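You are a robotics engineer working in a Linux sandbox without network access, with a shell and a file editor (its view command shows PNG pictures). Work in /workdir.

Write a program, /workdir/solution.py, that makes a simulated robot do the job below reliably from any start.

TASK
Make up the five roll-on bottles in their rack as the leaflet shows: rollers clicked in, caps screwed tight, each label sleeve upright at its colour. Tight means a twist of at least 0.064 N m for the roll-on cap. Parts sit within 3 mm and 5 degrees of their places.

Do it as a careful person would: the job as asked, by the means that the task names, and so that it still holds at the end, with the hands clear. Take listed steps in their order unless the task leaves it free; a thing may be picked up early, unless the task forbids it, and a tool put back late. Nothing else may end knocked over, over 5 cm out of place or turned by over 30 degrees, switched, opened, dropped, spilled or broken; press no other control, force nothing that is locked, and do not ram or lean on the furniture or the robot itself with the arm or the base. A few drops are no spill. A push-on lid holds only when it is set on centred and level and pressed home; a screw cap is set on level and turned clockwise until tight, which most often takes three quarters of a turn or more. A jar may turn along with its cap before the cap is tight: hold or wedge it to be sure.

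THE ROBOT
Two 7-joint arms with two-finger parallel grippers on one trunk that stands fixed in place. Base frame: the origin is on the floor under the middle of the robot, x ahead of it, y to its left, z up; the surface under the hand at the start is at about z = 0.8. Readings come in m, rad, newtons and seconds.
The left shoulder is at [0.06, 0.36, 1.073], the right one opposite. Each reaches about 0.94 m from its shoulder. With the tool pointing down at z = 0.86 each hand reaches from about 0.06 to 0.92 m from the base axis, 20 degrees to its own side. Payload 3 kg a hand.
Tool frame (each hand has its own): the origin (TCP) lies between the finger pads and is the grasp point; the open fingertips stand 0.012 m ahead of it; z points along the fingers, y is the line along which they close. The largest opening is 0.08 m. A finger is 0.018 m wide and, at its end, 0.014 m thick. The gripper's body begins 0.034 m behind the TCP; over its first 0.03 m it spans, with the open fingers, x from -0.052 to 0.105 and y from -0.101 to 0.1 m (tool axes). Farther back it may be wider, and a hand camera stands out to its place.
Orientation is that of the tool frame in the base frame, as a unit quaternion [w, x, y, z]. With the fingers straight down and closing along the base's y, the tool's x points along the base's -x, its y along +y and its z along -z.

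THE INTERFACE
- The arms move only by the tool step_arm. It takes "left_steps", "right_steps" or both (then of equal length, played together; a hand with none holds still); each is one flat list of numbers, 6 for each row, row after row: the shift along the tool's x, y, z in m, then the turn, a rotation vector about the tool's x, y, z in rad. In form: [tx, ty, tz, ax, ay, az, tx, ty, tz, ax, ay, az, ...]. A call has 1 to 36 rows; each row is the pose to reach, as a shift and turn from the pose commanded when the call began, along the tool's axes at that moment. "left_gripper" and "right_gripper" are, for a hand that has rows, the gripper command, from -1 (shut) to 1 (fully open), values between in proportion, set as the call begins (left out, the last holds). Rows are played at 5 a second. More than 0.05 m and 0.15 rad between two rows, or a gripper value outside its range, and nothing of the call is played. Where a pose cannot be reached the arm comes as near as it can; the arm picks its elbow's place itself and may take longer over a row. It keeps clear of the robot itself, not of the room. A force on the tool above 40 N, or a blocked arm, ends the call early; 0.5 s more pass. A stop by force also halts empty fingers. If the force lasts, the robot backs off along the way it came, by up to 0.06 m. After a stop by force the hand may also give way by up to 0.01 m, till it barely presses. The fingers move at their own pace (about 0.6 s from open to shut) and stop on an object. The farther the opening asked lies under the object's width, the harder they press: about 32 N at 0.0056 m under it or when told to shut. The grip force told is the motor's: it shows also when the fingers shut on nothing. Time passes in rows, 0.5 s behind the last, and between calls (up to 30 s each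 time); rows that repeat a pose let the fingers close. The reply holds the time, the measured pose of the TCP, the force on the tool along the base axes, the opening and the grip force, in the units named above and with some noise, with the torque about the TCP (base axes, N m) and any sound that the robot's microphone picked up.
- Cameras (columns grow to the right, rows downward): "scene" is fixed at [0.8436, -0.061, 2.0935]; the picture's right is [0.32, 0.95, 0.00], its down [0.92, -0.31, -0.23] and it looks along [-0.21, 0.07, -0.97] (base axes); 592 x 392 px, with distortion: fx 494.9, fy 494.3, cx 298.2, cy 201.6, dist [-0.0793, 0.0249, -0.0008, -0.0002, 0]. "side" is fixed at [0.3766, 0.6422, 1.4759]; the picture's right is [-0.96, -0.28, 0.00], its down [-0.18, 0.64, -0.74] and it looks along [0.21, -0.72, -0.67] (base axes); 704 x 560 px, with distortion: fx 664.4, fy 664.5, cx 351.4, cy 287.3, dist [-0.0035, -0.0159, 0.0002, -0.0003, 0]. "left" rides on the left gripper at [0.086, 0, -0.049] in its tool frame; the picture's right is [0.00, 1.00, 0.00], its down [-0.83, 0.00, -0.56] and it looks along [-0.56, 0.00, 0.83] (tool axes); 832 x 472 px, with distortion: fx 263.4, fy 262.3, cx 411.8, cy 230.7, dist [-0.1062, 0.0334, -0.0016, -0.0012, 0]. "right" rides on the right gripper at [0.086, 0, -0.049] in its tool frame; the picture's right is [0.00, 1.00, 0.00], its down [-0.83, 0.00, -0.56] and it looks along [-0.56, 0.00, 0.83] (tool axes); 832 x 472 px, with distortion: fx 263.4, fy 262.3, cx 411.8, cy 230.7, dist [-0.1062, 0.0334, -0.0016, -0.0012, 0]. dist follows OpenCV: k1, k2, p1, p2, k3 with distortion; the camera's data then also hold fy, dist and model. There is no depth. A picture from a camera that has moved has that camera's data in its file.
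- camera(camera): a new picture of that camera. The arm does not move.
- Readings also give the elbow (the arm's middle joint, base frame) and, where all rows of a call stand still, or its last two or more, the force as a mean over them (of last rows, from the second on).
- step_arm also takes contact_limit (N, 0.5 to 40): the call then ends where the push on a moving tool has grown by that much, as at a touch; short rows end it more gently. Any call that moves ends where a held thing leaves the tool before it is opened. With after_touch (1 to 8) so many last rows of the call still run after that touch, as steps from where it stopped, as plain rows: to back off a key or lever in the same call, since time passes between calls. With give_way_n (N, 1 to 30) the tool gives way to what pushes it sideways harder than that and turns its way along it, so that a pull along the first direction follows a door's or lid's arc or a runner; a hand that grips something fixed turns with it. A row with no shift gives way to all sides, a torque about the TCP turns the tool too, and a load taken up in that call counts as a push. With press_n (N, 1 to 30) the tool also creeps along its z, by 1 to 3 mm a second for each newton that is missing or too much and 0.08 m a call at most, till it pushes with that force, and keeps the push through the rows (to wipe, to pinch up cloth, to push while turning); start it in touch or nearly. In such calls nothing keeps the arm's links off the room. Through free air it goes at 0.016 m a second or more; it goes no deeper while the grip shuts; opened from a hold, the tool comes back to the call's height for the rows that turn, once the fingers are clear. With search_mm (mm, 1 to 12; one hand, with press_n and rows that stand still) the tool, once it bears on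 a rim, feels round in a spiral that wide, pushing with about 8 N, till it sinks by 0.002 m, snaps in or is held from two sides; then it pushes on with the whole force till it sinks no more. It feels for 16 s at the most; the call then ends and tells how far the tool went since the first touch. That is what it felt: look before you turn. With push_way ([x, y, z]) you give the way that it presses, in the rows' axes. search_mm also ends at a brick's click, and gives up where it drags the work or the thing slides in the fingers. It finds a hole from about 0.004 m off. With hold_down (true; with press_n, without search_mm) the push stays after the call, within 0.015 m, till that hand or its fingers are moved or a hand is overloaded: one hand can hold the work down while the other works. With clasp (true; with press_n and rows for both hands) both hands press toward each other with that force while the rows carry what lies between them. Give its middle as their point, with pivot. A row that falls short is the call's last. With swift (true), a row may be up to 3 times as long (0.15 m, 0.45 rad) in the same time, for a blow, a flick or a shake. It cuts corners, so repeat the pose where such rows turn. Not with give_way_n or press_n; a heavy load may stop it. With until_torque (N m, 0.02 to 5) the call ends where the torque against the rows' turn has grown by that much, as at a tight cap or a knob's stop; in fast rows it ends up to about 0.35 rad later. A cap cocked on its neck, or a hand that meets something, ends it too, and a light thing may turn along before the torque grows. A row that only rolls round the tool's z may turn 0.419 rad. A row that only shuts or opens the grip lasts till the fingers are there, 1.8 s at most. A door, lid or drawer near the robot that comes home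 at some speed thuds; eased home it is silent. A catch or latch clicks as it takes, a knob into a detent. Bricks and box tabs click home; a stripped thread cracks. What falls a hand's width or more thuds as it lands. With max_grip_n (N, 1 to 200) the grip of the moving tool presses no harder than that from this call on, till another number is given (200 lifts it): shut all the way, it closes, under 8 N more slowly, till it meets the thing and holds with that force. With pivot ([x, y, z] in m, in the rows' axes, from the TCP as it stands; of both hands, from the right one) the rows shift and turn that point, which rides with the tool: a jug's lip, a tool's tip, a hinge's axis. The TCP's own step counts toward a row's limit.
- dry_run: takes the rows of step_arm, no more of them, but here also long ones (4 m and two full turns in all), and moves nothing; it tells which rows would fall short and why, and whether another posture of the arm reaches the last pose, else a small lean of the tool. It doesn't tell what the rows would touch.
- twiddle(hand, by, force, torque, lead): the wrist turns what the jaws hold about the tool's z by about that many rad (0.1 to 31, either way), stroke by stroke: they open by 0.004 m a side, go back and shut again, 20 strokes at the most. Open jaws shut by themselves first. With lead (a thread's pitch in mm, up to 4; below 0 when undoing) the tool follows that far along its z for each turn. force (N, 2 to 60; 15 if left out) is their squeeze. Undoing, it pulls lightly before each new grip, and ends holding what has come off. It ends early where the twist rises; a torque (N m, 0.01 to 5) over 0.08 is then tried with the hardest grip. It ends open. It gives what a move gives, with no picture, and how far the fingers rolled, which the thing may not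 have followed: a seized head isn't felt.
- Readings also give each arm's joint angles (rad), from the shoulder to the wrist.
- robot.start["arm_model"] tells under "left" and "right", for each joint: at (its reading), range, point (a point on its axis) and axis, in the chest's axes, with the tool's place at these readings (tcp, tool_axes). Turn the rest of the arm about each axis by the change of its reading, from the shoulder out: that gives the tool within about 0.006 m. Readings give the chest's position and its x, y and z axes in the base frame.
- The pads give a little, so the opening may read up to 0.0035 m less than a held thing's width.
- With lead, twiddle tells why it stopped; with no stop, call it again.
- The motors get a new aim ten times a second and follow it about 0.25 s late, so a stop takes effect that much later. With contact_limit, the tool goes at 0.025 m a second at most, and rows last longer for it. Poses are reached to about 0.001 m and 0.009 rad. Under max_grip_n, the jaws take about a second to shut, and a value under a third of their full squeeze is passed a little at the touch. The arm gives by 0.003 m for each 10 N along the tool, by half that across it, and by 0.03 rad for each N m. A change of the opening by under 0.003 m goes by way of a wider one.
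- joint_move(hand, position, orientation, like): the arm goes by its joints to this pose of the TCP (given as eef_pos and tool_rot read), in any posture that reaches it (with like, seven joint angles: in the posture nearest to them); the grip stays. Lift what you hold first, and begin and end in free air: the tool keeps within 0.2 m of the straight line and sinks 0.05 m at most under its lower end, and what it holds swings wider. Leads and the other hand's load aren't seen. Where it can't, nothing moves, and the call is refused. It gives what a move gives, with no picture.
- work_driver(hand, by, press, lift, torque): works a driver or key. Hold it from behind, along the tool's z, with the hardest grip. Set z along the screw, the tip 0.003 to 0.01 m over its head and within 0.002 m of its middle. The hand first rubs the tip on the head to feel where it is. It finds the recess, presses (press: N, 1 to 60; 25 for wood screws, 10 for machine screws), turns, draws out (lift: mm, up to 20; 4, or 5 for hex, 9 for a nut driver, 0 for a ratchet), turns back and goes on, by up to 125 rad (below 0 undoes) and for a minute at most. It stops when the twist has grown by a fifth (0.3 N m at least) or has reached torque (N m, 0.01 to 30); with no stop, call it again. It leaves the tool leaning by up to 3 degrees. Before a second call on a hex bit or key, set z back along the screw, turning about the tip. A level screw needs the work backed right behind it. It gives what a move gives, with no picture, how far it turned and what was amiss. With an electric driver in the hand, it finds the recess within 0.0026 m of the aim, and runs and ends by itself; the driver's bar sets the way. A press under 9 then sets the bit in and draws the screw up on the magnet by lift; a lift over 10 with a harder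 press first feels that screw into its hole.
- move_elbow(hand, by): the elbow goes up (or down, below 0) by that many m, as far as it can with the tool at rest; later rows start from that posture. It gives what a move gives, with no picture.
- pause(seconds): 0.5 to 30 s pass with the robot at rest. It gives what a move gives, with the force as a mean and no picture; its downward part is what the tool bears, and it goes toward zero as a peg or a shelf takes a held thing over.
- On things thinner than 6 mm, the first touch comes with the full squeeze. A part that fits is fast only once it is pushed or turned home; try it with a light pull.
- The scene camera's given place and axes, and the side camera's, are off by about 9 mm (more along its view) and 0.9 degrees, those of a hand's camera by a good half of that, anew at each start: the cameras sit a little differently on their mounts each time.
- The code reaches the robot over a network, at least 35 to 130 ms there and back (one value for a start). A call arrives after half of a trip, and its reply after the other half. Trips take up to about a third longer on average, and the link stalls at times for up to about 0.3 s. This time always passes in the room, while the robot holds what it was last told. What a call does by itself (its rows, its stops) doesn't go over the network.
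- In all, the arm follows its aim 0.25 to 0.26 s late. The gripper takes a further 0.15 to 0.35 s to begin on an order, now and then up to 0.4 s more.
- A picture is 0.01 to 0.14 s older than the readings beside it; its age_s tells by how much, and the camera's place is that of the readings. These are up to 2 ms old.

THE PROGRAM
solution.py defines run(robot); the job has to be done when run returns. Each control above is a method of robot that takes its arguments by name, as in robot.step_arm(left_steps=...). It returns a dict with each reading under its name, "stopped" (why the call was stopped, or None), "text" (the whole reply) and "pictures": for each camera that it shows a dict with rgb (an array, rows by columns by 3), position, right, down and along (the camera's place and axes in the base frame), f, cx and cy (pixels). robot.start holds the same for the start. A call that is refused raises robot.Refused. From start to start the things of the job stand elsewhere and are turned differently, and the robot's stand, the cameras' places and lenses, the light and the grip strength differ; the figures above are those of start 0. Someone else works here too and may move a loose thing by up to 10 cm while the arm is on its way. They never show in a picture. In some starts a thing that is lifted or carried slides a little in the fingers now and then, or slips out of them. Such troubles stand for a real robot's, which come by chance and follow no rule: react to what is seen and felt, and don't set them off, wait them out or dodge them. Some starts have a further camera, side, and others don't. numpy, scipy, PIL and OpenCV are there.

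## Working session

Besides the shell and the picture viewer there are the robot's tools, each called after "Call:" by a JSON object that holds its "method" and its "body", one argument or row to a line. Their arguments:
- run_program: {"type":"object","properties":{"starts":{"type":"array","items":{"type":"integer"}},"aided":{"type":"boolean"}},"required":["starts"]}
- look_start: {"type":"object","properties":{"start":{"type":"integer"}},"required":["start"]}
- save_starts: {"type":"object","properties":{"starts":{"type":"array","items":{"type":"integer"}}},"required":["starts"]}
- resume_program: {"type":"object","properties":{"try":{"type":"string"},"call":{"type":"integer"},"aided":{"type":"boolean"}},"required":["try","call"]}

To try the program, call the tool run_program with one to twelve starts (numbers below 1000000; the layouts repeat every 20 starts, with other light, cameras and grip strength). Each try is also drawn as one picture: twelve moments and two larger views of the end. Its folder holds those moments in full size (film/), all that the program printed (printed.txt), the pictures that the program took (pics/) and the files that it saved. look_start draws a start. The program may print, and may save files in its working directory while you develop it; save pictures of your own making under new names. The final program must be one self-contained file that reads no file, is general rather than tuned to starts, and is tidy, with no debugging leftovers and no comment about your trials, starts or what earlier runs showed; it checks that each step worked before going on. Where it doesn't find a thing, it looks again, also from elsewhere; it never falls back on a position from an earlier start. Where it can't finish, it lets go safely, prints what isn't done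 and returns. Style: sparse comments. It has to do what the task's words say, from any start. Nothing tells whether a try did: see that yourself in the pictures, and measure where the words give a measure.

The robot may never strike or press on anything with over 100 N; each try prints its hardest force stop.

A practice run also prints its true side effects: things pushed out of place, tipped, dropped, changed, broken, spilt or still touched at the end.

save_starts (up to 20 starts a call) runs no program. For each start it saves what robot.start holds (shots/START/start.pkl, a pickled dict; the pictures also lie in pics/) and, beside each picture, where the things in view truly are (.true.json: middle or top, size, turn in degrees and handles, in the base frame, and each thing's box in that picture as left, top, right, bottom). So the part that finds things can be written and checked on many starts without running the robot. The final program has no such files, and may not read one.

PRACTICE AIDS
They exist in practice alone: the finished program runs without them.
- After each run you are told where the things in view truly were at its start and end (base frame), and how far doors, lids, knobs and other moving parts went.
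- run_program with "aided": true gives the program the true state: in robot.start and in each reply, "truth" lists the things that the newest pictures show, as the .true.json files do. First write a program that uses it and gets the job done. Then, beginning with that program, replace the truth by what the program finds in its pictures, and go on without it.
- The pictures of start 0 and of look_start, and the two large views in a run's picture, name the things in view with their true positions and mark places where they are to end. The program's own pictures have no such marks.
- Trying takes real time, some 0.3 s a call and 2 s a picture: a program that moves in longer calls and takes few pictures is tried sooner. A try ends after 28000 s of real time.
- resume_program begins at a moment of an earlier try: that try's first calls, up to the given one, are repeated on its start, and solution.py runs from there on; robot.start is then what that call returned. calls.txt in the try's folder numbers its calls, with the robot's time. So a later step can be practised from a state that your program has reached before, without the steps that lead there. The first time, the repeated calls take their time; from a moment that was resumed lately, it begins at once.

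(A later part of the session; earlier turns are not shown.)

Call:
{"method": "run_program", "body": {
  "starts": [64,39,22,27,28,45,33,37],
  "aided": true
}}

```text
start 64: the program ran to its end; ended at 1360 s after 754 calls; force stops 0; side effects: none; picture: runs/023_start64/film.png
truly, at the start (base frame, m): bottle rack middle [0.777, 0.086, 0.814], turned -91.0 degrees; roll-on bottle middle [0.623, 0.333, 0.834], turned 9.0 degrees; purple label sleeve middle [0.68, 0.051, 0.813], turned -83.0 degrees; roll-on bottle middle [0.681, 0.299, 0.834], turned -95.0 degrees; green label sleeve middle [0.665, 0.203, 0.813], turned -80.0 degrees; roll-on bottle middle [0.669, 0.36, 0.834], turned 176.0 degrees; yellow label sleeve middle [0.709, -0.034, 0.813], turned -93.0 degrees; roll-on bottle middle [0.782, 0.352, 0.834], turned 98.0 degrees; pink label sleeve middle [0.683, 0.1, 0.813], turned -90.0 degrees; roll-on bottle middle [0.731, 0.368, 0.834], turned -140.0 degrees; blue label sleeve middle [0.696, 0.155, 0.813], turned 3.0 degrees; roller insert middle [0.584, 0.007, 0.812], turned 27.0 degrees; roll-on cap middle [0.585, -0.105, 0.816], turned 26.0 degrees; roller insert middle [0.788, 0.306, 0.812], turned -14.0 degrees; roll-on cap middle [0.676, -0.18, 0.816], turned 47.0 degrees; roller insert middle [0.604, 0.241, 0.812], turned 65.0 degrees
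truly, at the end (base frame, m): bottle rack middle [0.766, 0.08, 0.814], turned -91.0 degrees; roll-on bottle middle [0.773, -0.02, 0.842], turned -57.0 degrees; purple label sleeve middle [0.68, 0.051, 0.813], turned -83.0 degrees; roll-on bottle middle [0.773, 0.029, 0.842], turned -58.0 degrees; green label sleeve middle [0.665, 0.203, 0.813], turned -80.0 degrees; roll-on bottle middle [0.775, 0.08, 0.842], turned -145.0 degrees; yellow label sleeve middle [0.783, -0.102, 0.813], turned -46.0 degrees; roll-on bottle middle [0.776, 0.18, 0.842], turned 83.0 degrees; pink label sleeve middle [0.683, 0.1, 0.813], turned -90.0 degrees; roll-on bottle middle [0.775, 0.13, 0.842], turned 161.0 degrees; blue label sleeve middle [0.696, 0.155, 0.813], turned 3.0 degrees; roller insert middle [0.773, 0.029, 0.88], turned 10.0 degrees; roll-on cap middle [0.776, 0.18, 0.881], turned 18.0 degrees; roller insert middle [0.775, 0.08, 0.88], turned 14.0 degrees; roll-on cap middle [0.775, 0.08, 0.881], turned -15.0 degrees; roller insert middle [0.776, 0.18, 0.88], turned 49.0 degrees
Setback: the roller is not in the fingers.
Setback: the bottle is not in the fingers.
Setback: the roller is not in the fingers.
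Setback: the cap is not in the fingers.
Setback: a cap is missing.
Setback: a cap is out of reach.
Setback: a cap is out of reach.
Setback: a cap is missing.
Setback: a cap is missing.
Setback: a cap is missing.
Setback: a cap is missing.
Not done: cap at pink, sleeve at purple, sleeve at green, sleeve at yellow, sleeve at pink, sleeve at blue

start 39: the program ran to its end; ended at 511 s after 249 calls; force stops 0; side effects: none; picture: runs/023_start39/film.png
truly, at the start (base frame, m): bottle rack middle [0.728, 0.1, 0.814], turned -90.0 degrees; roll-on bottle middle [0.623, 0.282, 0.834], turned -88.0 degrees; purple label sleeve middle [0.642, 0.048, 0.813], turned -84.0 degrees; roll-on bottle middle [0.554, 0.354, 0.834], turned 149.0 degrees; green label sleeve middle [0.656, 0.222, 0.813], turned 106.0 degrees; roll-on bottle middle [0.755, 0.298, 0.834], turned 13.0 degrees; yellow label sleeve middle [0.677, -0.086, 0.813], turned -105.0 degrees; roll-on bottle middle [0.65, 0.337, 0.834], turned -125.0 degrees; pink label sleeve middle [0.636, 0.103, 0.813], turned -87.0 degrees; roll-on bottle middle [0.686, 0.39, 0.834], turned 136.0 degrees; blue label sleeve middle [0.606, 0.184, 0.813], turned -80.0 degrees; roller insert middle [0.511, 0.026, 0.812], turned 91.0 degrees; roll-on cap middle [0.549, -0.07, 0.816], turned -33.0 degrees; roller insert middle [0.547, 0.295, 0.812], turned 180.0 degrees; roll-on cap middle [0.608, -0.069, 0.816], turned -20.0 degrees; roller insert middle [0.545, -0.163, 0.812], turned -1.0 degrees
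truly, at the end (base frame, m): bottle rack middle [0.728, 0.101, 0.814], turned -90.0 degrees; roll-on bottle middle [0.736, 0.051, 0.842], turned -130.0 degrees; purple label sleeve middle [0.642, 0.048, 0.813], turned -84.0 degrees; roll-on bottle middle [0.735, 0.1, 0.842], turned 106.0 degrees; green label sleeve middle [0.65, 0.225, 0.813], turned 104.0 degrees; roll-on bottle middle [0.735, 0.151, 0.842], turned 44.0 degrees; yellow label sleeve middle [0.677, -0.086, 0.813], turned -105.0 degrees; roll-on bottle middle [0.652, 0.123, 0.812], turned 99.0 degrees; pink label sleeve middle [0.637, 0.094, 0.813], turned -89.0 degrees; roll-on bottle middle [0.735, 0.201, 0.842], turned 135.0 degrees; blue label sleeve middle [0.589, 0.181, 0.813], turned -81.0 degrees; roller insert middle [0.511, 0.026, 0.812], turned 91.0 degrees; roll-on cap middle [0.549, -0.07, 0.816], turned -33.0 degrees; roller insert middle [0.547, 0.295, 0.812], turned 180.0 degrees; roll-on cap middle [0.608, -0.069, 0.816], turned -20.0 degrees; roller insert middle [0.545, -0.163, 0.812], turned -1.0 degrees
Setback: the bottle is not in the fingers.
Setback: a bottle is missing.
Setback: a bottle is missing.
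Setback: a bottle is missing.
Setback: a bottle is missing.
Setback: a bottle is missing.
Setback: a bottle is missing.
Setback: a bottle is missing.
Not done: bottle at blue, roller at purple, roller at green, roller at yellow, roller at pink, roller at blue, cap at purple, cap at green, cap at yellow, cap at pink, cap at blue, sleeve at purple, sleeve at green, sleeve at yellow, sleeve at pink, sleeve at blue

start 22: the program ran to its end; ended at 851 s after 473 calls; force stops 0; side effects: rollon roller3 on the floor; picture: runs/023_start22/film.png
truly, at the start (base frame, m): bottle rack middle [0.733, -0.029, 0.814], turned -88.0 degrees; roll-on bottle middle [0.55, 0.226, 0.834], turned -136.0 degrees; purple label sleeve middle [0.62, -0.062, 0.813], turned 156.0 degrees; roll-on bottle middle [0.582, 0.28, 0.834], turned 26.0 degrees; green label sleeve middle [0.617, 0.11, 0.813], turned -89.0 degrees; roll-on bottle middle [0.607, 0.228, 0.834], turned 55.0 degrees; yellow label sleeve middle [0.554, -0.155, 0.813], turned 18.0 degrees; roll-on bottle middle [0.72, 0.163, 0.834], turned -82.0 degrees; pink label sleeve middle [0.635, -0.004, 0.813], turned -77.0 degrees; roll-on bottle middle [0.681, 0.213, 0.834], turned 109.0 degrees; blue label sleeve middle [0.642, 0.048, 0.813], turned -85.0 degrees; roller insert middle [0.67, -0.078, 0.812], turned 145.0 degrees; roll-on cap middle [0.535, -0.229, 0.816], turned -104.0 degrees; roller insert middle [0.57, 0.164, 0.812], turned -98.0 degrees; roll-on cap middle [0.578, -0.262, 0.816], turned 91.0 degrees; roller insert middle [0.706, 0.26, 0.812], turned 163.0 degrees
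truly, at the end (base frame, m): bottle rack middle [0.732, -0.028, 0.814], turned -88.0 degrees; roll-on bottle middle [0.743, -0.127, 0.842], turned -136.0 degrees; purple label sleeve middle [0.62, -0.062, 0.813], turned 156.0 degrees; roll-on bottle middle [0.74, -0.027, 0.842], turned 2.0 degrees; green label sleeve middle [0.617, 0.11, 0.813], turned -89.0 degrees; roll-on bottle middle [0.742, -0.078, 0.842], turned 19.0 degrees; yellow label sleeve middle [0.554, -0.155, 0.813], turned 18.0 degrees; roll-on bottle middle [0.739, 0.022, 0.842], turned -99.0 degrees; pink label sleeve middle [0.635, -0.004, 0.813], turned -77.0 degrees; roll-on bottle middle [0.737, 0.072, 0.842], turned 109.0 degrees; blue label sleeve middle [0.642, 0.048, 0.813], turned -85.0 degrees; roller insert middle [0.743, -0.127, 0.88], turned 146.0 degrees; roll-on cap middle [0.535, -0.229, 0.816], turned -104.0 degrees; roller insert middle [0.74, -0.027, 0.88], turned -97.0 degrees; roll-on cap middle [0.578, -0.262, 0.816], turned 91.0 degrees; roller insert middle [0.737, 0.072, 0.88], turned 165.0 degrees
Setback: the bottle is not in the fingers.
Setback: the roller is not between the fingers.
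Setback: the roller is not in the fingers.
Setback: the roller is not where it was seen.
Setback: a roller is missing.
Setback: a roller is missing.
Setback: a roller is missing.
Setback: a roller is missing.
Setback: a roller is missing.
Setback: a roller is missing.
Not done: roller at green, cap at purple, cap at green, cap at yellow, cap at pink, cap at blue, sleeve at purple, sleeve at green, sleeve at yellow, sleeve at pink, sleeve at blue

start 27: the program ran to its end; ended at 2040 s after 1287 calls; force stops 0; side effects: none; picture: runs/023_start27/film.png
truly, at the start (base frame, m): bottle rack middle [0.736, 0.039, 0.814], turned -90.0 degrees; roll-on bottle middle [0.596, 0.321, 0.834], turned -111.0 degrees; purple label sleeve middle [0.628, -0.018, 0.813], turned -95.0 degrees; roll-on bottle middle [0.54, 0.246, 0.834], turned -137.0 degrees; green label sleeve middle [0.609, 0.196, 0.813], turned -90.0 degrees; roll-on bottle middle [0.597, 0.262, 0.834], turned 47.0 degrees; yellow label sleeve middle [0.624, -0.075, 0.813], turned -121.0 degrees; roll-on bottle middle [0.672, 0.273, 0.834], turned -51.0 degrees; pink label sleeve middle [0.615, 0.049, 0.813], turned 164.0 degrees; roll-on bottle middle [0.744, 0.234, 0.834], turned -142.0 degrees; blue label sleeve middle [0.656, 0.16, 0.813], turned -81.0 degrees; roller insert middle [0.562, 0.197, 0.812], turned 161.0 degrees; roll-on cap middle [0.599, -0.179, 0.816], turned 155.0 degrees; roller insert middle [0.683, 0.227, 0.812], turned -92.0 degrees; roll-on cap middle [0.588, -0.348, 0.816], turned -70.0 degrees; roller insert middle [0.574, -0.064, 0.812], turned 128.0 degrees
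truly, at the end (base frame, m): bottle rack middle [0.738, 0.04, 0.814], turned -90.0 degrees; roll-on bottle middle [0.746, 0.039, 0.842], turned -111.0 degrees; purple label sleeve middle [0.628, -0.018, 0.813], turned -95.0 degrees; roll-on bottle middle [0.746, -0.059, 0.842], turned -157.0 degrees; green label sleeve middle [0.609, 0.196, 0.813], turned -90.0 degrees; roll-on bottle middle [0.746, -0.009, 0.842], turned -41.0 degrees; yellow label sleeve middle [0.624, -0.075, 0.813], turned -121.0 degrees; roll-on bottle middle [0.747, 0.089, 0.842], turned -106.0 degrees; pink label sleeve middle [0.615, 0.049, 0.813], turned 164.0 degrees; roll-on bottle middle [0.747, 0.14, 0.842], turned -151.0 degrees; blue label sleeve middle [0.656, 0.16, 0.813], turned -81.0 degrees; roller insert middle [0.747, 0.089, 0.88], turned 142.0 degrees; roll-on cap middle [0.747, 0.089, 0.881], turned 95.0 degrees; roller insert middle [0.747, 0.14, 0.88], turned -102.0 degrees; roll-on cap middle [0.746, -0.059, 0.881], turned -82.0 degrees; roller insert middle [0.746, 0.039, 0.88], turned 117.0 degrees
Setback: the bottle is not in the fingers.
Setback: the roller is not in the fingers.
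Setback: the cap is not in the fingers.
Setback: the cap is not where it was seen.
Setback: the cap does not go in.
Setback: the cap does not go in.
Setback: the cap does not go in.
Setback: the cap does not go in.
Setback: the cap does not go in.
Setback: the cap does not go in.
Not done: cap at yellow, sleeve at purple, sleeve at green, sleeve at yellow, sleeve at pink, sleeve at blue

start 28: the program ran to its end; ended at 465 s after 275 calls; force stops 0; side effects: none; picture: runs/023_start28/film.png
truly, at the start (base frame, m): bottle rack middle [0.731, -0.003, 0.814], turned -89.0 degrees; roll-on bottle middle [0.584, 0.294, 0.834], turned 133.0 degrees; purple label sleeve middle [0.659, -0.055, 0.813], turned -81.0 degrees; roll-on bottle middle [0.537, 0.291, 0.834], turned -95.0 degrees; green label sleeve middle [0.545, 0.153, 0.813], turned 27.0 degrees; roll-on bottle middle [0.692, 0.314, 0.834], turned 168.0 degrees; yellow label sleeve middle [0.649, -0.149, 0.813], turned -64.0 degrees; roll-on bottle middle [0.669, 0.218, 0.834], turned -98.0 degrees; pink label sleeve middle [0.651, 0.007, 0.813], turned 71.0 degrees; roll-on bottle middle [0.767, 0.249, 0.834], turned -74.0 degrees; blue label sleeve middle [0.646, 0.166, 0.813], turned -54.0 degrees; roller insert middle [0.713, -0.201, 0.812], turned 67.0 degrees; roll-on cap middle [0.555, -0.154, 0.816], turned -8.0 degrees; roller insert middle [0.753, 0.176, 0.812], turned -123.0 degrees; roll-on cap middle [0.608, -0.374, 0.816], turned -5.0 degrees; roller insert middle [0.646, 0.051, 0.812], turned -18.0 degrees
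truly, at the end (base frame, m): bottle rack middle [0.73, -0.003, 0.814], turned -89.0 degrees; roll-on bottle middle [0.738, -0.002, 0.842], turned 102.0 degrees; purple label sleeve middle [0.659, -0.055, 0.813], turned -81.0 degrees; roll-on bottle middle [0.738, -0.052, 0.842], turned -126.0 degrees; green label sleeve middle [0.545, 0.153, 0.813], turned 27.0 degrees; roll-on bottle middle [0.737, 0.097, 0.842], turned 168.0 degrees; yellow label sleeve middle [0.649, -0.149, 0.813], turned -64.0 degrees; roll-on bottle middle [0.737, 0.047, 0.842], turned -65.0 degrees; pink label sleeve middle [0.651, 0.007, 0.813], turned 71.0 degrees; roll-on bottle middle [0.723, 0.176, 0.812], turned -8.0 degrees; blue label sleeve middle [0.646, 0.166, 0.813], turned -54.0 degrees; roller insert middle [0.713, -0.201, 0.812], turned 67.0 degrees; roll-on cap middle [0.555, -0.154, 0.816], turned -8.0 degrees; roller insert middle [0.675, 0.224, 0.812], turned -169.0 degrees; roll-on cap middle [0.608, -0.374, 0.816], turned -5.0 degrees; roller insert middle [0.646, 0.051, 0.812], turned -18.0 degrees
Setback: the bottle is not in the fingers.
Setback: a bottle is out of reach.
Setback: a bottle is out of reach.
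Setback: a bottle is out of reach.
Setback: a bottle is out of reach.
Setback: a bottle is out of reach.
Setback: a bottle is out of reach.
Setback: a bottle is out of reach.
Not done: bottle at blue, roller at purple, roller at green, roller at yellow, roller at pink, roller at blue, cap at purple, cap at green, cap at yellow, cap at pink, cap at blue, sleeve at purple, sleeve at green, sleeve at yellow, sleeve at pink, sleeve at blue

start 45: the program ran to its end; ended at 1493 s after 819 calls; force stops 0; side effects: none; picture: runs/023_start45/film.png
truly, at the start (base frame, m): bottle rack middle [0.721, -0.028, 0.814], turned -92.0 degrees; roll-on bottle middle [0.593, 0.142, 0.834], turned 129.0 degrees; purple label sleeve middle [0.626, -0.058, 0.813], turned -85.0 degrees; roll-on bottle middle [0.563, 0.328, 0.834], turned 69.0 degrees; green label sleeve middle [0.655, 0.142, 0.813], turned 6.0 degrees; roll-on bottle middle [0.635, 0.273, 0.834], turned 142.0 degrees; yellow label sleeve middle [0.65, -0.122, 0.813], turned 173.0 degrees; roll-on bottle middle [0.703, 0.187, 0.834], turned 59.0 degrees; pink label sleeve middle [0.64, 0.004, 0.813], turned -77.0 degrees; roll-on bottle middle [0.749, 0.179, 0.834], turned -2.0 degrees; blue label sleeve middle [0.619, 0.066, 0.813], turned -119.0 degrees; roller insert middle [0.682, 0.347, 0.812], turned -99.0 degrees; roll-on cap middle [0.637, -0.262, 0.816], turned -105.0 degrees; roller insert middle [0.593, -0.163, 0.812], turned 173.0 degrees; roll-on cap middle [0.645, -0.32, 0.816], turned -180.0 degrees; roller insert middle [0.583, 0.213, 0.812], turned 37.0 degrees
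truly, at the end (base frame, m): bottle rack middle [0.723, -0.028, 0.814], turned -92.0 degrees; roll-on bottle middle [0.729, -0.128, 0.842], turned 120.0 degrees; purple label sleeve middle [0.734, 0.072, 0.841], turned -43.0 degrees; roll-on bottle middle [0.731, -0.078, 0.842], turned 124.0 degrees; green label sleeve middle [0.733, 0.022, 0.841], turned 56.0 degrees; roll-on bottle middle [0.733, 0.022, 0.842], turned 168.0 degrees; yellow label sleeve middle [0.732, -0.028, 0.841], turned -133.0 degrees; roll-on bottle middle [0.732, -0.028, 0.842], turned 44.0 degrees; pink label sleeve middle [0.731, -0.078, 0.841], turned -22.0 degrees; roll-on bottle middle [0.735, 0.072, 0.842], turned -13.0 degrees; blue label sleeve middle [0.73, -0.128, 0.841], turned -65.0 degrees; roller insert middle [0.735, 0.072, 0.88], turned -111.0 degrees; roll-on cap middle [0.732, -0.028, 0.881], turned -176.0 degrees; roller insert middle [0.731, -0.078, 0.88], turned 160.0 degrees; roll-on cap middle [0.731, -0.078, 0.881], turned -69.0 degrees; roller insert middle [0.732, -0.028, 0.88], turned -27.0 degrees
Setback: the bottle is not in the fingers.
Setback: the roller is not in the fingers.
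Setback: the cap is not in the fingers.
Setback: the cap is not in the fingers.
Setback: the green sleeve is not in the fingers.
All five bottles are made up.

start 33: the program ran to its end; ended at 1533 s after 819 calls; force stops 0; side effects: none; picture: runs/023_start33/film.png
truly, at the start (base frame, m): bottle rack middle [0.732, 0.056, 0.814], turned -87.0 degrees; roll-on bottle middle [0.541, 0.197, 0.834], turned 115.0 degrees; purple label sleeve middle [0.638, 0.0, 0.813], turned -89.0 degrees; roll-on bottle middle [0.533, 0.318, 0.834], turned 141.0 degrees; green label sleeve middle [0.655, 0.178, 0.813], turned -91.0 degrees; roll-on bottle middle [0.55, 0.255, 0.834], turned 127.0 degrees; yellow label sleeve middle [0.627, -0.071, 0.813], turned -100.0 degrees; roll-on bottle middle [0.726, 0.23, 0.834], turned -21.0 degrees; pink label sleeve middle [0.658, 0.048, 0.813], turned -92.0 degrees; roll-on bottle middle [0.669, 0.286, 0.834], turned 58.0 degrees; blue label sleeve middle [0.635, 0.118, 0.813], turned -76.0 degrees; roller insert middle [0.595, 0.076, 0.812], turned 30.0 degrees; roll-on cap middle [0.581, -0.243, 0.816], turned -85.0 degrees; roller insert middle [0.645, -0.241, 0.812], turned 74.0 degrees; roll-on cap middle [0.602, -0.328, 0.816], turned -34.0 degrees; roller insert middle [0.756, -0.118, 0.812], turned -90.0 degrees
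truly, at the end (base frame, m): bottle rack middle [0.732, 0.056, 0.814], turned -87.0 degrees; roll-on bottle middle [0.745, -0.044, 0.842], turned 41.0 degrees; purple label sleeve middle [0.735, 0.156, 0.841], turned -155.0 degrees; roll-on bottle middle [0.74, 0.056, 0.842], turned 83.0 degrees; green label sleeve middle [0.737, 0.106, 0.841], turned -85.0 degrees; roll-on bottle middle [0.742, 0.007, 0.842], turned 51.0 degrees; yellow label sleeve middle [0.74, 0.057, 0.841], turned -142.0 degrees; roll-on bottle middle [0.735, 0.156, 0.842], turned -36.0 degrees; pink label sleeve middle [0.743, 0.007, 0.841], turned -134.0 degrees; roll-on bottle middle [0.738, 0.106, 0.842], turned 6.0 degrees; blue label sleeve middle [0.745, -0.044, 0.841], turned -113.0 degrees; roller insert middle [0.738, 0.106, 0.88], turned 15.0 degrees; roll-on cap middle [0.74, 0.056, 0.881], turned -144.0 degrees; roller insert middle [0.745, -0.044, 0.88], turned 53.0 degrees; roll-on cap middle [0.745, -0.044, 0.881], turned -48.0 degrees; roller insert middle [0.742, 0.007, 0.88], turned -152.0 degrees
Setback: the bottle is not in the fingers.
Setback: the roller is not in the fingers.
Setback: the roller is not between the fingers.
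Setback: the cap is not in the fingers.
Setback: the blue sleeve is not in the fingers.
All five bottles are made up.

start 37: the program ran to its end; ended at 1003 s after 605 calls; force stops 0; side effects: none; picture: runs/023_start37/film.png
truly, at the start (base frame, m): bottle rack middle [0.778, 0.05, 0.814], turned -90.0 degrees; roll-on bottle middle [0.66, 0.35, 0.834], turned -4.0 degrees; purple label sleeve middle [0.715, -0.047, 0.813], turned 92.0 degrees; roll-on bottle middle [0.589, 0.241, 0.834], turned -37.0 degrees; green label sleeve middle [0.719, 0.283, 0.813], turned -109.0 degrees; roll-on bottle middle [0.649, 0.28, 0.834], turned -110.0 degrees; yellow label sleeve middle [0.722, -0.123, 0.813], turned -81.0 degrees; roll-on bottle middle [0.785, 0.21, 0.834], turned -85.0 degrees; pink label sleeve middle [0.665, 0.036, 0.813], turned -167.0 degrees; roll-on bottle middle [0.745, 0.362, 0.834], turned 123.0 degrees; blue label sleeve middle [0.71, 0.173, 0.813], turned 162.0 degrees; roller insert middle [0.667, -0.119, 0.812], turned -101.0 degrees; roll-on cap middle [0.665, -0.204, 0.816], turned 118.0 degrees; roller insert middle [0.563, -0.048, 0.812], turned -122.0 degrees; roll-on cap middle [0.655, -0.322, 0.816], turned 155.0 degrees; roller insert middle [0.766, 0.291, 0.812], turned 142.0 degrees
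truly, at the end (base frame, m): bottle rack middle [0.758, 0.04, 0.814], turned -90.0 degrees; roll-on bottle middle [0.766, 0.09, 0.842], turned -46.0 degrees; purple label sleeve middle [0.665, -0.026, 0.813], turned 62.0 degrees; roll-on bottle middle [0.765, -0.06, 0.842], turned -36.0 degrees; green label sleeve middle [0.719, 0.283, 0.813], turned -109.0 degrees; roll-on bottle middle [0.766, -0.009, 0.842], turned -149.0 degrees; yellow label sleeve middle [0.722, -0.123, 0.813], turned -81.0 degrees; roll-on bottle middle [0.766, 0.04, 0.842], turned -145.0 degrees; pink label sleeve middle [0.665, 0.036, 0.813], turned -167.0 degrees; roll-on bottle middle [0.767, 0.141, 0.842], turned 123.0 degrees; blue label sleeve middle [0.726, 0.226, 0.813], turned 102.0 degrees; roller insert middle [0.766, 0.04, 0.88], turned -101.0 degrees; roll-on cap middle [0.665, -0.204, 0.816], turned 118.0 degrees; roller insert middle [0.765, -0.06, 0.88], turned -122.0 degrees; roll-on cap middle [0.655, -0.322, 0.816], turned 155.0 degrees; roller insert middle [0.767, 0.141, 0.88], turned 141.0 degrees
Setback: the bottle is not in the fingers.
Setback: the roller is not in the fingers.
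Setback: a roller is missing.
Setback: a roller is missing.
Setback: the roller does not click in.
Setback: the roller does not click in.
Setback: the roller does not click in.
Setback: the roller does not click in.
Setback: the roller does not click in.
Not done: roller at pink, cap at purple, cap at green, cap at yellow, cap at pink, cap at blue, sleeve at purple, sleeve at green, sleeve at yellow, sleeve at pink, sleeve at blue
```

```bash
cd /workdir && ls && wc -l src/*.py
```

```text
ba0.py
base.py
build.py
dev.py
ds.py
ed.py
exp.py
geo.py
layouts.py
lint.py
mont.py
pics
rackfit0.py
rackfit1.py
runs
shots
show.sh
slides.py
solution.py
src
src_v2
src_v3
start0
t_det.py
t_fallen.py
t_find.py
t_rack.py
tmp
   81 src/a_head.py
  121 src/b_view.py
  142 src/c_rack.py
  240 src/d_parts.py
  204 src/e_hand.py
  183 src/f_bench.py
  519 src/g_job.py
 1490 total
```

```bash
cd /workdir && cat src/a_head.py src/b_view.py src/c_rack.py
```

```text
"""Make up five roll-on bottles in their rack: bottles, rollers, caps, then label sleeves."""
from collections import Counter
from contextlib import suppress
from dataclasses import dataclass, field
from itertools import product

import cv2
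import numpy as np
from scipy.ndimage import gaussian_filter1d
from scipy.optimize import least_squares, linear_sum_assignment
from scipy.spatial import cKDTree
from scipy.spatial.transform import Rotation

MM = 1e-3
TABLE_ABOUT = 0.8
UP = np.array([0.0, 0.0, 1.0])
TOOL_DOWN = np.diag([-1.0, 1.0, -1.0])
CAMERA_PLACE = np.array([0.086, 0.0, -0.049])
CAMERA_AXES = np.array([[0, 1, 0], [-0.8269, 0, -0.5624], [-0.5624, 0, 0.8269]]).T
TIP, WIDE = 12 * MM, 80 * MM
WRIST_BACK, WRIST_ASIDE, WRIST_TURN, STRETCH = 0.207, 0.088, 2.55, 0.708

RACK_HALF = np.array([130, 33]) * MM
RACK_HEIGHT = 28 * MM
HOLE_PITCH, HOLE_ROW, HOLE_RADIUS = 50 * MM, 8 * MM, 12.6 * MM
LABEL_ROW, LABEL_HALF = -21 * MM, np.array([22.1, 9.0]) * MM
LEAFLET_HALF_WIDTH, LEAFLET_SLOPE, CLUTTER_HEIGHT = 0.23, 0.35, 13 * MM

# The steps in the leaflet's order, with the height of each part's foot over the table once it is in place.
SEATS = {"bottle": 8 * MM, "roller": 68 * MM, "cap": 64 * MM, "sleeve": 28 * MM}
MOUTHS = {"bottle": 28 * MM, "roller": 76 * MM, "cap": 92 * MM, "sleeve": 96 * MM}
RELEASE_SHORT = {"bottle": [0, 8 * MM], "roller": [1 * MM], "cap": [7 * MM], "sleeve": [16 * MM, 30 * MM, 45 * MM]}
# Middle and half width of the hue in degrees, and least saturation.
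HUES = {"purple": (283, 28, 0.2), "green": (112, 35, 0.2), "yellow": (51, 8, 0.55), "pink": (354, 13, 0.2),
        "blue": (205, 28, 0.2)}
CAP_GRIP, CAP_TRAVEL, CAP_LEAD, CAP_TORQUE = 26 * MM, 7 * MM, 3 * MM / (2 * np.pi), 0.11
AMPLE_ROOM, PATIENCE = 12 * MM, 7
SLANTS = (0, 0.2, -0.2, 0.35, -0.35, 0.55, -0.55)
HEADINGS = [np.array([np.cos(angle), np.sin(angle), 0]) for angle in np.arange(16) * np.pi / 8]
NUDGES = np.array([[0, 0, 0], [1, 0, 0], [-1, 0, 0], [0, 1, 0], [0, -1, 0]]) * 0.7 * MM
# Distance ahead, height over the table and outward yaw of the hand in successive surveys.
SWEEPS = [(0.57, 0.19, 0), (0.65, 0.17, 0.4), (0.53, 0.16, -0.3)]
# Shift from the middle of the rack's top, yaw and lean.
CALIBRATION_VIEWS = [([-0.04, 0.07, 0.1], 1.1, 0), ([-0.04, 0.05, 0.1], -0.6, 0), ([-0.06, 0, 0.12], 0, -0.35),
                     ([-0.04, -0.07, 0.1], -1.1, 0), ([-0.03, -0.06, 0.09], 0.3, 0)]


def unit(v):
    return v / np.maximum(np.linalg.norm(v, axis=-1, keepdims=True), 1e-12)


def ramp(x, zero, one):
    return np.clip((x - zero) / (one - zero), 0, 1)


def wrap(angle):
    return (angle + np.pi) % (2 * np.pi) - np.pi


def spin(yaw):
    return Rotation.from_euler("z", yaw).as_matrix()


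def turned(vector):
    return Rotation.from_rotvec(vector).as_matrix()


def apart(a, b):
    return np.linalg.norm(np.asarray(a)[..., :2] - np.asarray(b)[..., :2], axis=-1)


def at(point, z):
    return np.array([point[0], point[1], z])


def grid(low, high, step, z):
    x, y = np.meshgrid(np.arange(low[0], high[0] + 1e-9, step), np.arange(low[1], high[1] + 1e-9, step),
                       indexing="ij")
    return np.dstack([x, y, np.full(x.shape, z)])


class View:
    """A picture from a hand camera; mount holds the six corrections to that camera's given pose."""

    def __init__(self, picture, offset, mount, gap):
        self.rgb = np.ascontiguousarray(picture["rgb"], np.uint8)
        self.focal = np.array([picture["f"], picture.get("fy", picture["f"])])
        self.middle = np.array([picture["cx"], picture["cy"]])
        self.dist = np.array(picture.get("dist", np.zeros(5)), float)
        u, _, vt = np.linalg.svd(np.array([picture["right"], picture["down"], picture["along"]]).T)
        self.given = np.array(picture["position"]) + offset, u @ vt
        self.mount, self.gap = mount, gap
        self.maps = {}

    def pose(self, mount=None):
        mount = self.mount if mount is None else mount
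        place, axes = self.given
        return place + axes @ mount[:3], axes @ turned(mount[3:])

    @property
    def eye(self):
        return self.pose()[0]

    def project(self, points, mount=None):
        place, axes = self.pose(mount)
        local = (points - place) @ axes
        depth = np.maximum(local[..., 2], 1e-3)
        x, y = local[..., 0] / depth, local[..., 1] / depth
        k1, k2, p1, p2, k3 = self.dist
        r = np.minimum(x * x + y * y, 5.0)
        gain = 1 + r * (k1 + r * (k2 + r * k3))
        bent = [x * gain + 2 * p1 * x * y + p2 * (r + 2 * x * x), y * gain + p1 * (r + 2 * y * y) + 2 * p2 * x * y]
        return np.stack(bent, -1) * self.focal + self.middle

    def sample(self, name, pixels):
        if name not in self.maps:
            self.maps[name] = self.draw(name)
        flat = np.clip(pixels, -9, 9999).reshape(-1, 2).astype(np.float32)
        block = np.pad(flat, ((0, 1024 - len(flat) % 1024), (0, 0))).reshape(-1, 1024, 2)
        image = self.maps[name]
        values = cv2.remap(image, block, None, cv2.INTER_CUBIC if name == "rgb" else cv2.INTER_LINEAR)
        values = values.reshape(-1, *image.shape[2:])[:len(flat)].reshape(*pixels.shape[:-1], *image.shape[2:])
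        return values / np.float32(1 if name == "rgb" else 255)

    def draw(self, name):
        if name == "rgb":
            return self.rgb
        if name == "detail":
            shade = 255 * np.log(self.rgb.mean(2, dtype=np.float32) + 20)
            return cv2.GaussianBlur(shade, (0, 0), 1.5) - cv2.GaussianBlur(shade, (0, 0), 8)
        return (255 * (self.free_of_gripper() if name == "free" else likeness(self.rgb, name))).astype(np.uint8)

    def free_of_gripper(self):
        place, axes = self.given
        tool = axes @ CAMERA_AXES.T
        mask = np.zeros(self.rgb.shape[:2], np.float32)
        palm = self.project(place + tool @ ([0.022, 0, -0.032] - CAMERA_PLACE))
        mask[4:min(int(palm[1]), len(mask) - 4), 4:-4] = 1
        for side in (-1, 1):
            for section in ([(2, 14), (17, 14), (2, -10), (21, -10)], [(3, -8), (21, -5), (33, -20), (33, -40), (8, -40)]):
                corners = np.array([[x * MM, side * (self.gap / 2 + y * MM), z * MM] for y, z in section for x in (-12, 12)])
                hull = cv2.convexHull(self.project(place + (corners - CAMERA_PLACE) @ tool.T).round().astype(np.int32))
                cv2.fillConvexPoly(mask, hull, 0)
        return mask

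    def shows(self, points, parts=()):
        """Which points lie in the picture, hidden neither by the gripper nor by the given parts."""
        seen = self.sample("free", self.project(points)) > 0.5
        for part in parts:
            seen &= ~part.hides(self.eye, points)
        return seen

    def across(self, points, tangents, outward):
        """Pixels of contour points and the outward normals of the contour there."""
        pixels = self.project(points)
        along = unit(self.project(points + tangents * 1e-4) - pixels)
        normals = np.stack([-along[..., 1], along[..., 0]], -1)
        sign = ((self.project(points + outward * 1e-4) - pixels) * normals).sum(-1, keepdims=True)
        return pixels, np.where(sign < 0, -normals, normals)

    def edges(self, pixels, normals, reach, brighter=False):
        """The strongest nearby edge along each normal: its pixel and whether there is one."""
        steps = np.arange(-reach - 2, reach + 2.01, 0.25)
        colours = self.sample("rgb", pixels[:, None] + steps[:, None] * normals[:, None])
        slope = gaussian_filter1d(colours, 2.5, axis=1, order=1) * 4
        strength = slope.mean(2) if brighter else np.sqrt((slope ** 2).mean(2))
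        inner = strength[:, 8:-8]
        peaks = (inner >= strength[:, 7:-9]) & (inner >= strength[:, 9:-7])
        best = (inner * peaks * np.exp(-(steps[8:-8] / reach) ** 2)).argmax(1) + 8
        before, peak, after = (strength[np.arange(len(best)), best + k] for k in (-1, 0, 1))
        shift = steps[best] + 0.25 * np.clip(0.5 * (before - after) / (before - 2 * peak + after - 1e-6), -1, 1)
        return pixels + shift[:, None] * normals, (peak > 2.5) & (peak >= before) & (peak >= after)


def likeness(rgb, name):
    """How much each pixel looks like the named material, from 0 to 1."""
    hue, saturation, value = cv2.split(cv2.cvtColor(rgb.astype(np.float32) / 255, cv2.COLOR_RGB2HSV))

    def relative(channel):
        small = cv2.resize(channel, None, fx=1 / 8, fy=1 / 8, interpolation=cv2.INTER_AREA)
        around = cv2.medianBlur((small * 255).astype(np.uint8), 15)
        return channel * 255 / (cv2.resize(around, channel.shape[::-1]) + 1.0)

    if name in HUES:
        middle, width, vivid = HUES[name]
        like = ramp(abs((hue - middle + 180) % 360 - 180), 1.4 * width, 0.8 * width) * \
            ramp(saturation - 0.15 * (value > 0.97), vivid - 0.12, vivid)
    elif name == "roller":
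        like = np.maximum(ramp(relative(saturation), 0.8, 0.55), ramp(saturation, 0.35, 0.25)) * ramp(value, 0.2, 0.35)
    elif name == "bottle":
        like = np.maximum(ramp(value, 0.7, 0.5), ramp(relative(value), 0.85, 0.65))
        like *= ramp(saturation, 0.55, 0.72) * ramp(abs(hue - 13), 20, 13)
    elif name == "cap":
        like = np.maximum(ramp(value, 0.45, 0.3), ramp(relative(value), 0.7, 0.5))
        like *= np.maximum(ramp(saturation, 0.9, 0.75), ramp(value, 0.14, 0.08))
    elif name == "grey":
        like = ramp(value, 0.65, 0.5) * np.maximum(ramp(saturation, 0.55, 0.4), ramp(value, 0.14, 0.08))
    else:
        like = ramp(value, 0.6, 0.4)
    return like.astype(np.float32)


def rack_contours():
    """Edge points of the holes and labels on the rack's top, their normals toward the brighter side, their hole."""
    rows = []
    for hole in range(5):
        x = (hole - 2) * HOLE_PITCH
        for angle in np.arange(20) * np.pi / 10:
            c, s = np.cos(angle), np.sin(angle)
            rows.append([x + HOLE_RADIUS * c, HOLE_ROW + HOLE_RADIUS * s, 0, c, s, 0, hole])
        for side in (-1, 1):
            for t in np.linspace(-0.88, 0.88, 12):
                rows.append([x + t * LABEL_HALF[0], LABEL_ROW + side * LABEL_HALF[1], 0.35 * MM, 0, -side, 0, -1])
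            for t in (-0.8, -0.65, -0.5, 0.5, 0.65, 0.8):
                rows.append([x + side * LABEL_HALF[0], LABEL_ROW + t * LABEL_HALF[1], 0.35 * MM, -side, 0, 0, -1])
    rows = np.array(rows)
    return rows[:, :3], rows[:, 3:6], rows[:, 6]


RACK_POINTS, RACK_NORMALS, RACK_POINT_HOLE = rack_contours()
LABEL_SPOTS = np.array([[[(hole - 2) * HOLE_PITCH + x * MM, LABEL_ROW + y * MM, 0]
                         for x in (-17, 0, 17) for y in (-5.5, 5.5)] for hole in range(5)])
BODY_SPOTS = np.array([[x * HOLE_PITCH / 2, y * MM, 0] for x in range(-5, 6) for y in (-4, 10, 24)])


@dataclass
class Rack:
    top: np.ndarray
    yaw: float

    def world(self, local):
        return self.top + np.asarray(local) @ spin(self.yaw).T

    def hole(self, index):
        return self.world([(index - 2) * HOLE_PITCH, HOLE_ROW, 0])

    def surface(self):
        return self.world(grid(-RACK_HALF, RACK_HALF, 6.5 * MM, 0).reshape(-1, 3))

    def flipped(self):
        return Rack(self.world([0, 2 * LABEL_ROW, 0]), wrap(self.yaw + np.pi))

    def distance(self, points):
        local = (np.asarray(points) - self.top) @ spin(self.yaw)
        return np.linalg.norm(np.maximum(abs(local[..., :2]) - RACK_HALF, 0), axis=-1)


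def mean_likeness(views, name, points, parts=()):
    """Likeness at the points, averaged over the last axis and over the views that show them."""
    total = weight = 0
    for view in views:
        seen = view.shows(points, parts)
        total = total + (view.sample(name, view.project(points)) * seen).sum(-1)
        weight = weight + seen.sum(-1)
    return total / (weight + 0.5)


def label_colours(views, rack):
    scores = np.array([mean_likeness(views, name, rack.world(LABEL_SPOTS)) for name in HUES]).T
    return [list(HUES)[k] for k in linear_sum_assignment(-scores)[1]]


def search_rack(views, z):
    """The pose at which five labels of five colours lie beside a dark bar."""
    spots = grid((0.3, -0.7), (1.0, 0.7), 3 * MM, z).reshape(-1, 1, 3)
    marks = np.max([mean_likeness(views, name, spots) for name in ("purple", "blue")], 0)
    seeds = spots[np.argsort(-marks)[:min(400, (marks > 0.25).sum())], 0]
    best, found = 0.2, None
    for yaw in np.radians(np.arange(0, 360, 3)) if len(seeds) else ():
        labels = LABEL_SPOTS @ spin(yaw).T
        tops = (seeds[:, None] - labels.mean(1)).reshape(-1, 3)
        dark = mean_likeness(views, "dark", tops[:, None] + BODY_SPOTS @ spin(yaw).T)
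        tops, dark = tops[dark > 0.5], dark[dark > 0.5]
        if len(tops):
            score = dark * np.mean([mean_likeness(views, name, tops[:, None, None] + labels).max(1) for name in HUES], 0)
            if score.max() > best:
                best, found = score.max(), Rack(tops[score.argmax()], yaw)
    if found is None:
        return None
    return max(found, found.flipped(), key=lambda rack: sum(align_rack(view, rack)[1] for view in views))


def rack_edges(view, rack, reach, parts):
    points, normals = rack.world(RACK_POINTS), RACK_NORMALS @ spin(rack.yaw).T
    pixels, across = view.across(points, np.cross(normals, UP), normals)
    found, good = view.edges(pixels, across, reach, brighter=True)
    seen = view.shows(points, parts)
    return found, across, good & seen, seen.sum()


def align_rack(view, rack, parts=(), span=12 * MM):
    """Slide and turn the rack to where its edges meet the most contrast."""
    seen = view.shows(rack.world(RACK_POINTS), parts)
    shifts = grid((-span, -span), (span, span), 1.2 * MM, 0).reshape(-1, 1, 3)
    best, found = 0, rack
    for yaw in rack.yaw + np.radians(np.arange(-4, 4.1, 1)) if seen.any() else ():
        points, normals = Rack(rack.top, yaw).world(RACK_POINTS[seen]), RACK_NORMALS[seen] @ spin(yaw).T
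        across = view.across(points, np.cross(normals, UP), normals)[1]
        pixels = view.project(points + shifts)
        step = (view.sample("rgb", pixels + 1.5 * across) - view.sample("rgb", pixels - 1.5 * across)).mean(-1)
        score = np.clip(step, -15, 40).sum(1)
        if score.max() > best:
            best, found = score.max(), Rack(rack.top + shifts[score.argmax(), 0], yaw)
    return found, best


def fit_rack(view, rack, parts=()):
    """The rack's exact pose near the given one, or None if it is not there."""
    rack = align_rack(view, rack, parts)[0]
    for reach in (3, 2, 1.5):
        found, across, good, seen = rack_edges(view, rack, reach, parts)
        if good.sum() < 25:
            return None

        def errors(x):
            moved = Rack(rack.top + at(x, 0) * MM, rack.yaw + x[2] / 100)
            return np.r_[((view.project(moved.world(RACK_POINTS)) - found) * across).sum(1)[good] + x[3], x[3]]

        fit = least_squares(errors, np.zeros(4), loss="cauchy", f_scale=0.3)
        rack = Rack(rack.top + at(fit.x, 0) * MM, rack.yaw + fit.x[2] / 100)
    return rack if (abs(fit.fun) < 0.6).sum() > 0.55 * seen else None


def calibrate(views, rack):
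    """Fit the camera's mount to views of the rack; gives the rack, or None if the views do not agree."""
    racks = [align_rack(view, rack, span=18 * MM)[0] for view in views]
    z, x = rack.top[2], np.r_[views[0].mount, rack.top[:2], rack.yaw, 0, 0]
    for reach in (5, 4, 3, 2, 1.5):
        edges = [rack_edges(view, guess, reach, ()) for view, guess in zip(views, racks)]

        def errors(x):
            points = Rack(at(x[6:], z), x[8]).world(RACK_POINTS)
            swell = np.where(RACK_POINT_HOLE < 0, x[9], x[10])
            return [(((view.project(points, x[:6]) - found) * across).sum(1) + swell)[good]
                    for view, (found, across, good, _) in zip(views, edges)]

        x = least_squares(lambda x: np.concatenate(errors(x) + [x[:6] * 30, x[9:]]), x, loss="cauchy",
                          f_scale=reach / 5, x_scale=np.r_[np.full(9, MM), 1, 1]).x
        views[0].mount[:] = x[:6]
        racks = [Rack(at(x[6:], z), x[8])] * len(views)
    agree = [(abs(error) < 0.6).sum() / max(edge[3], 60) for error, edge in zip(errors(x), edges)]
    return racks[0] if min(agree) > 0.55 else None
```

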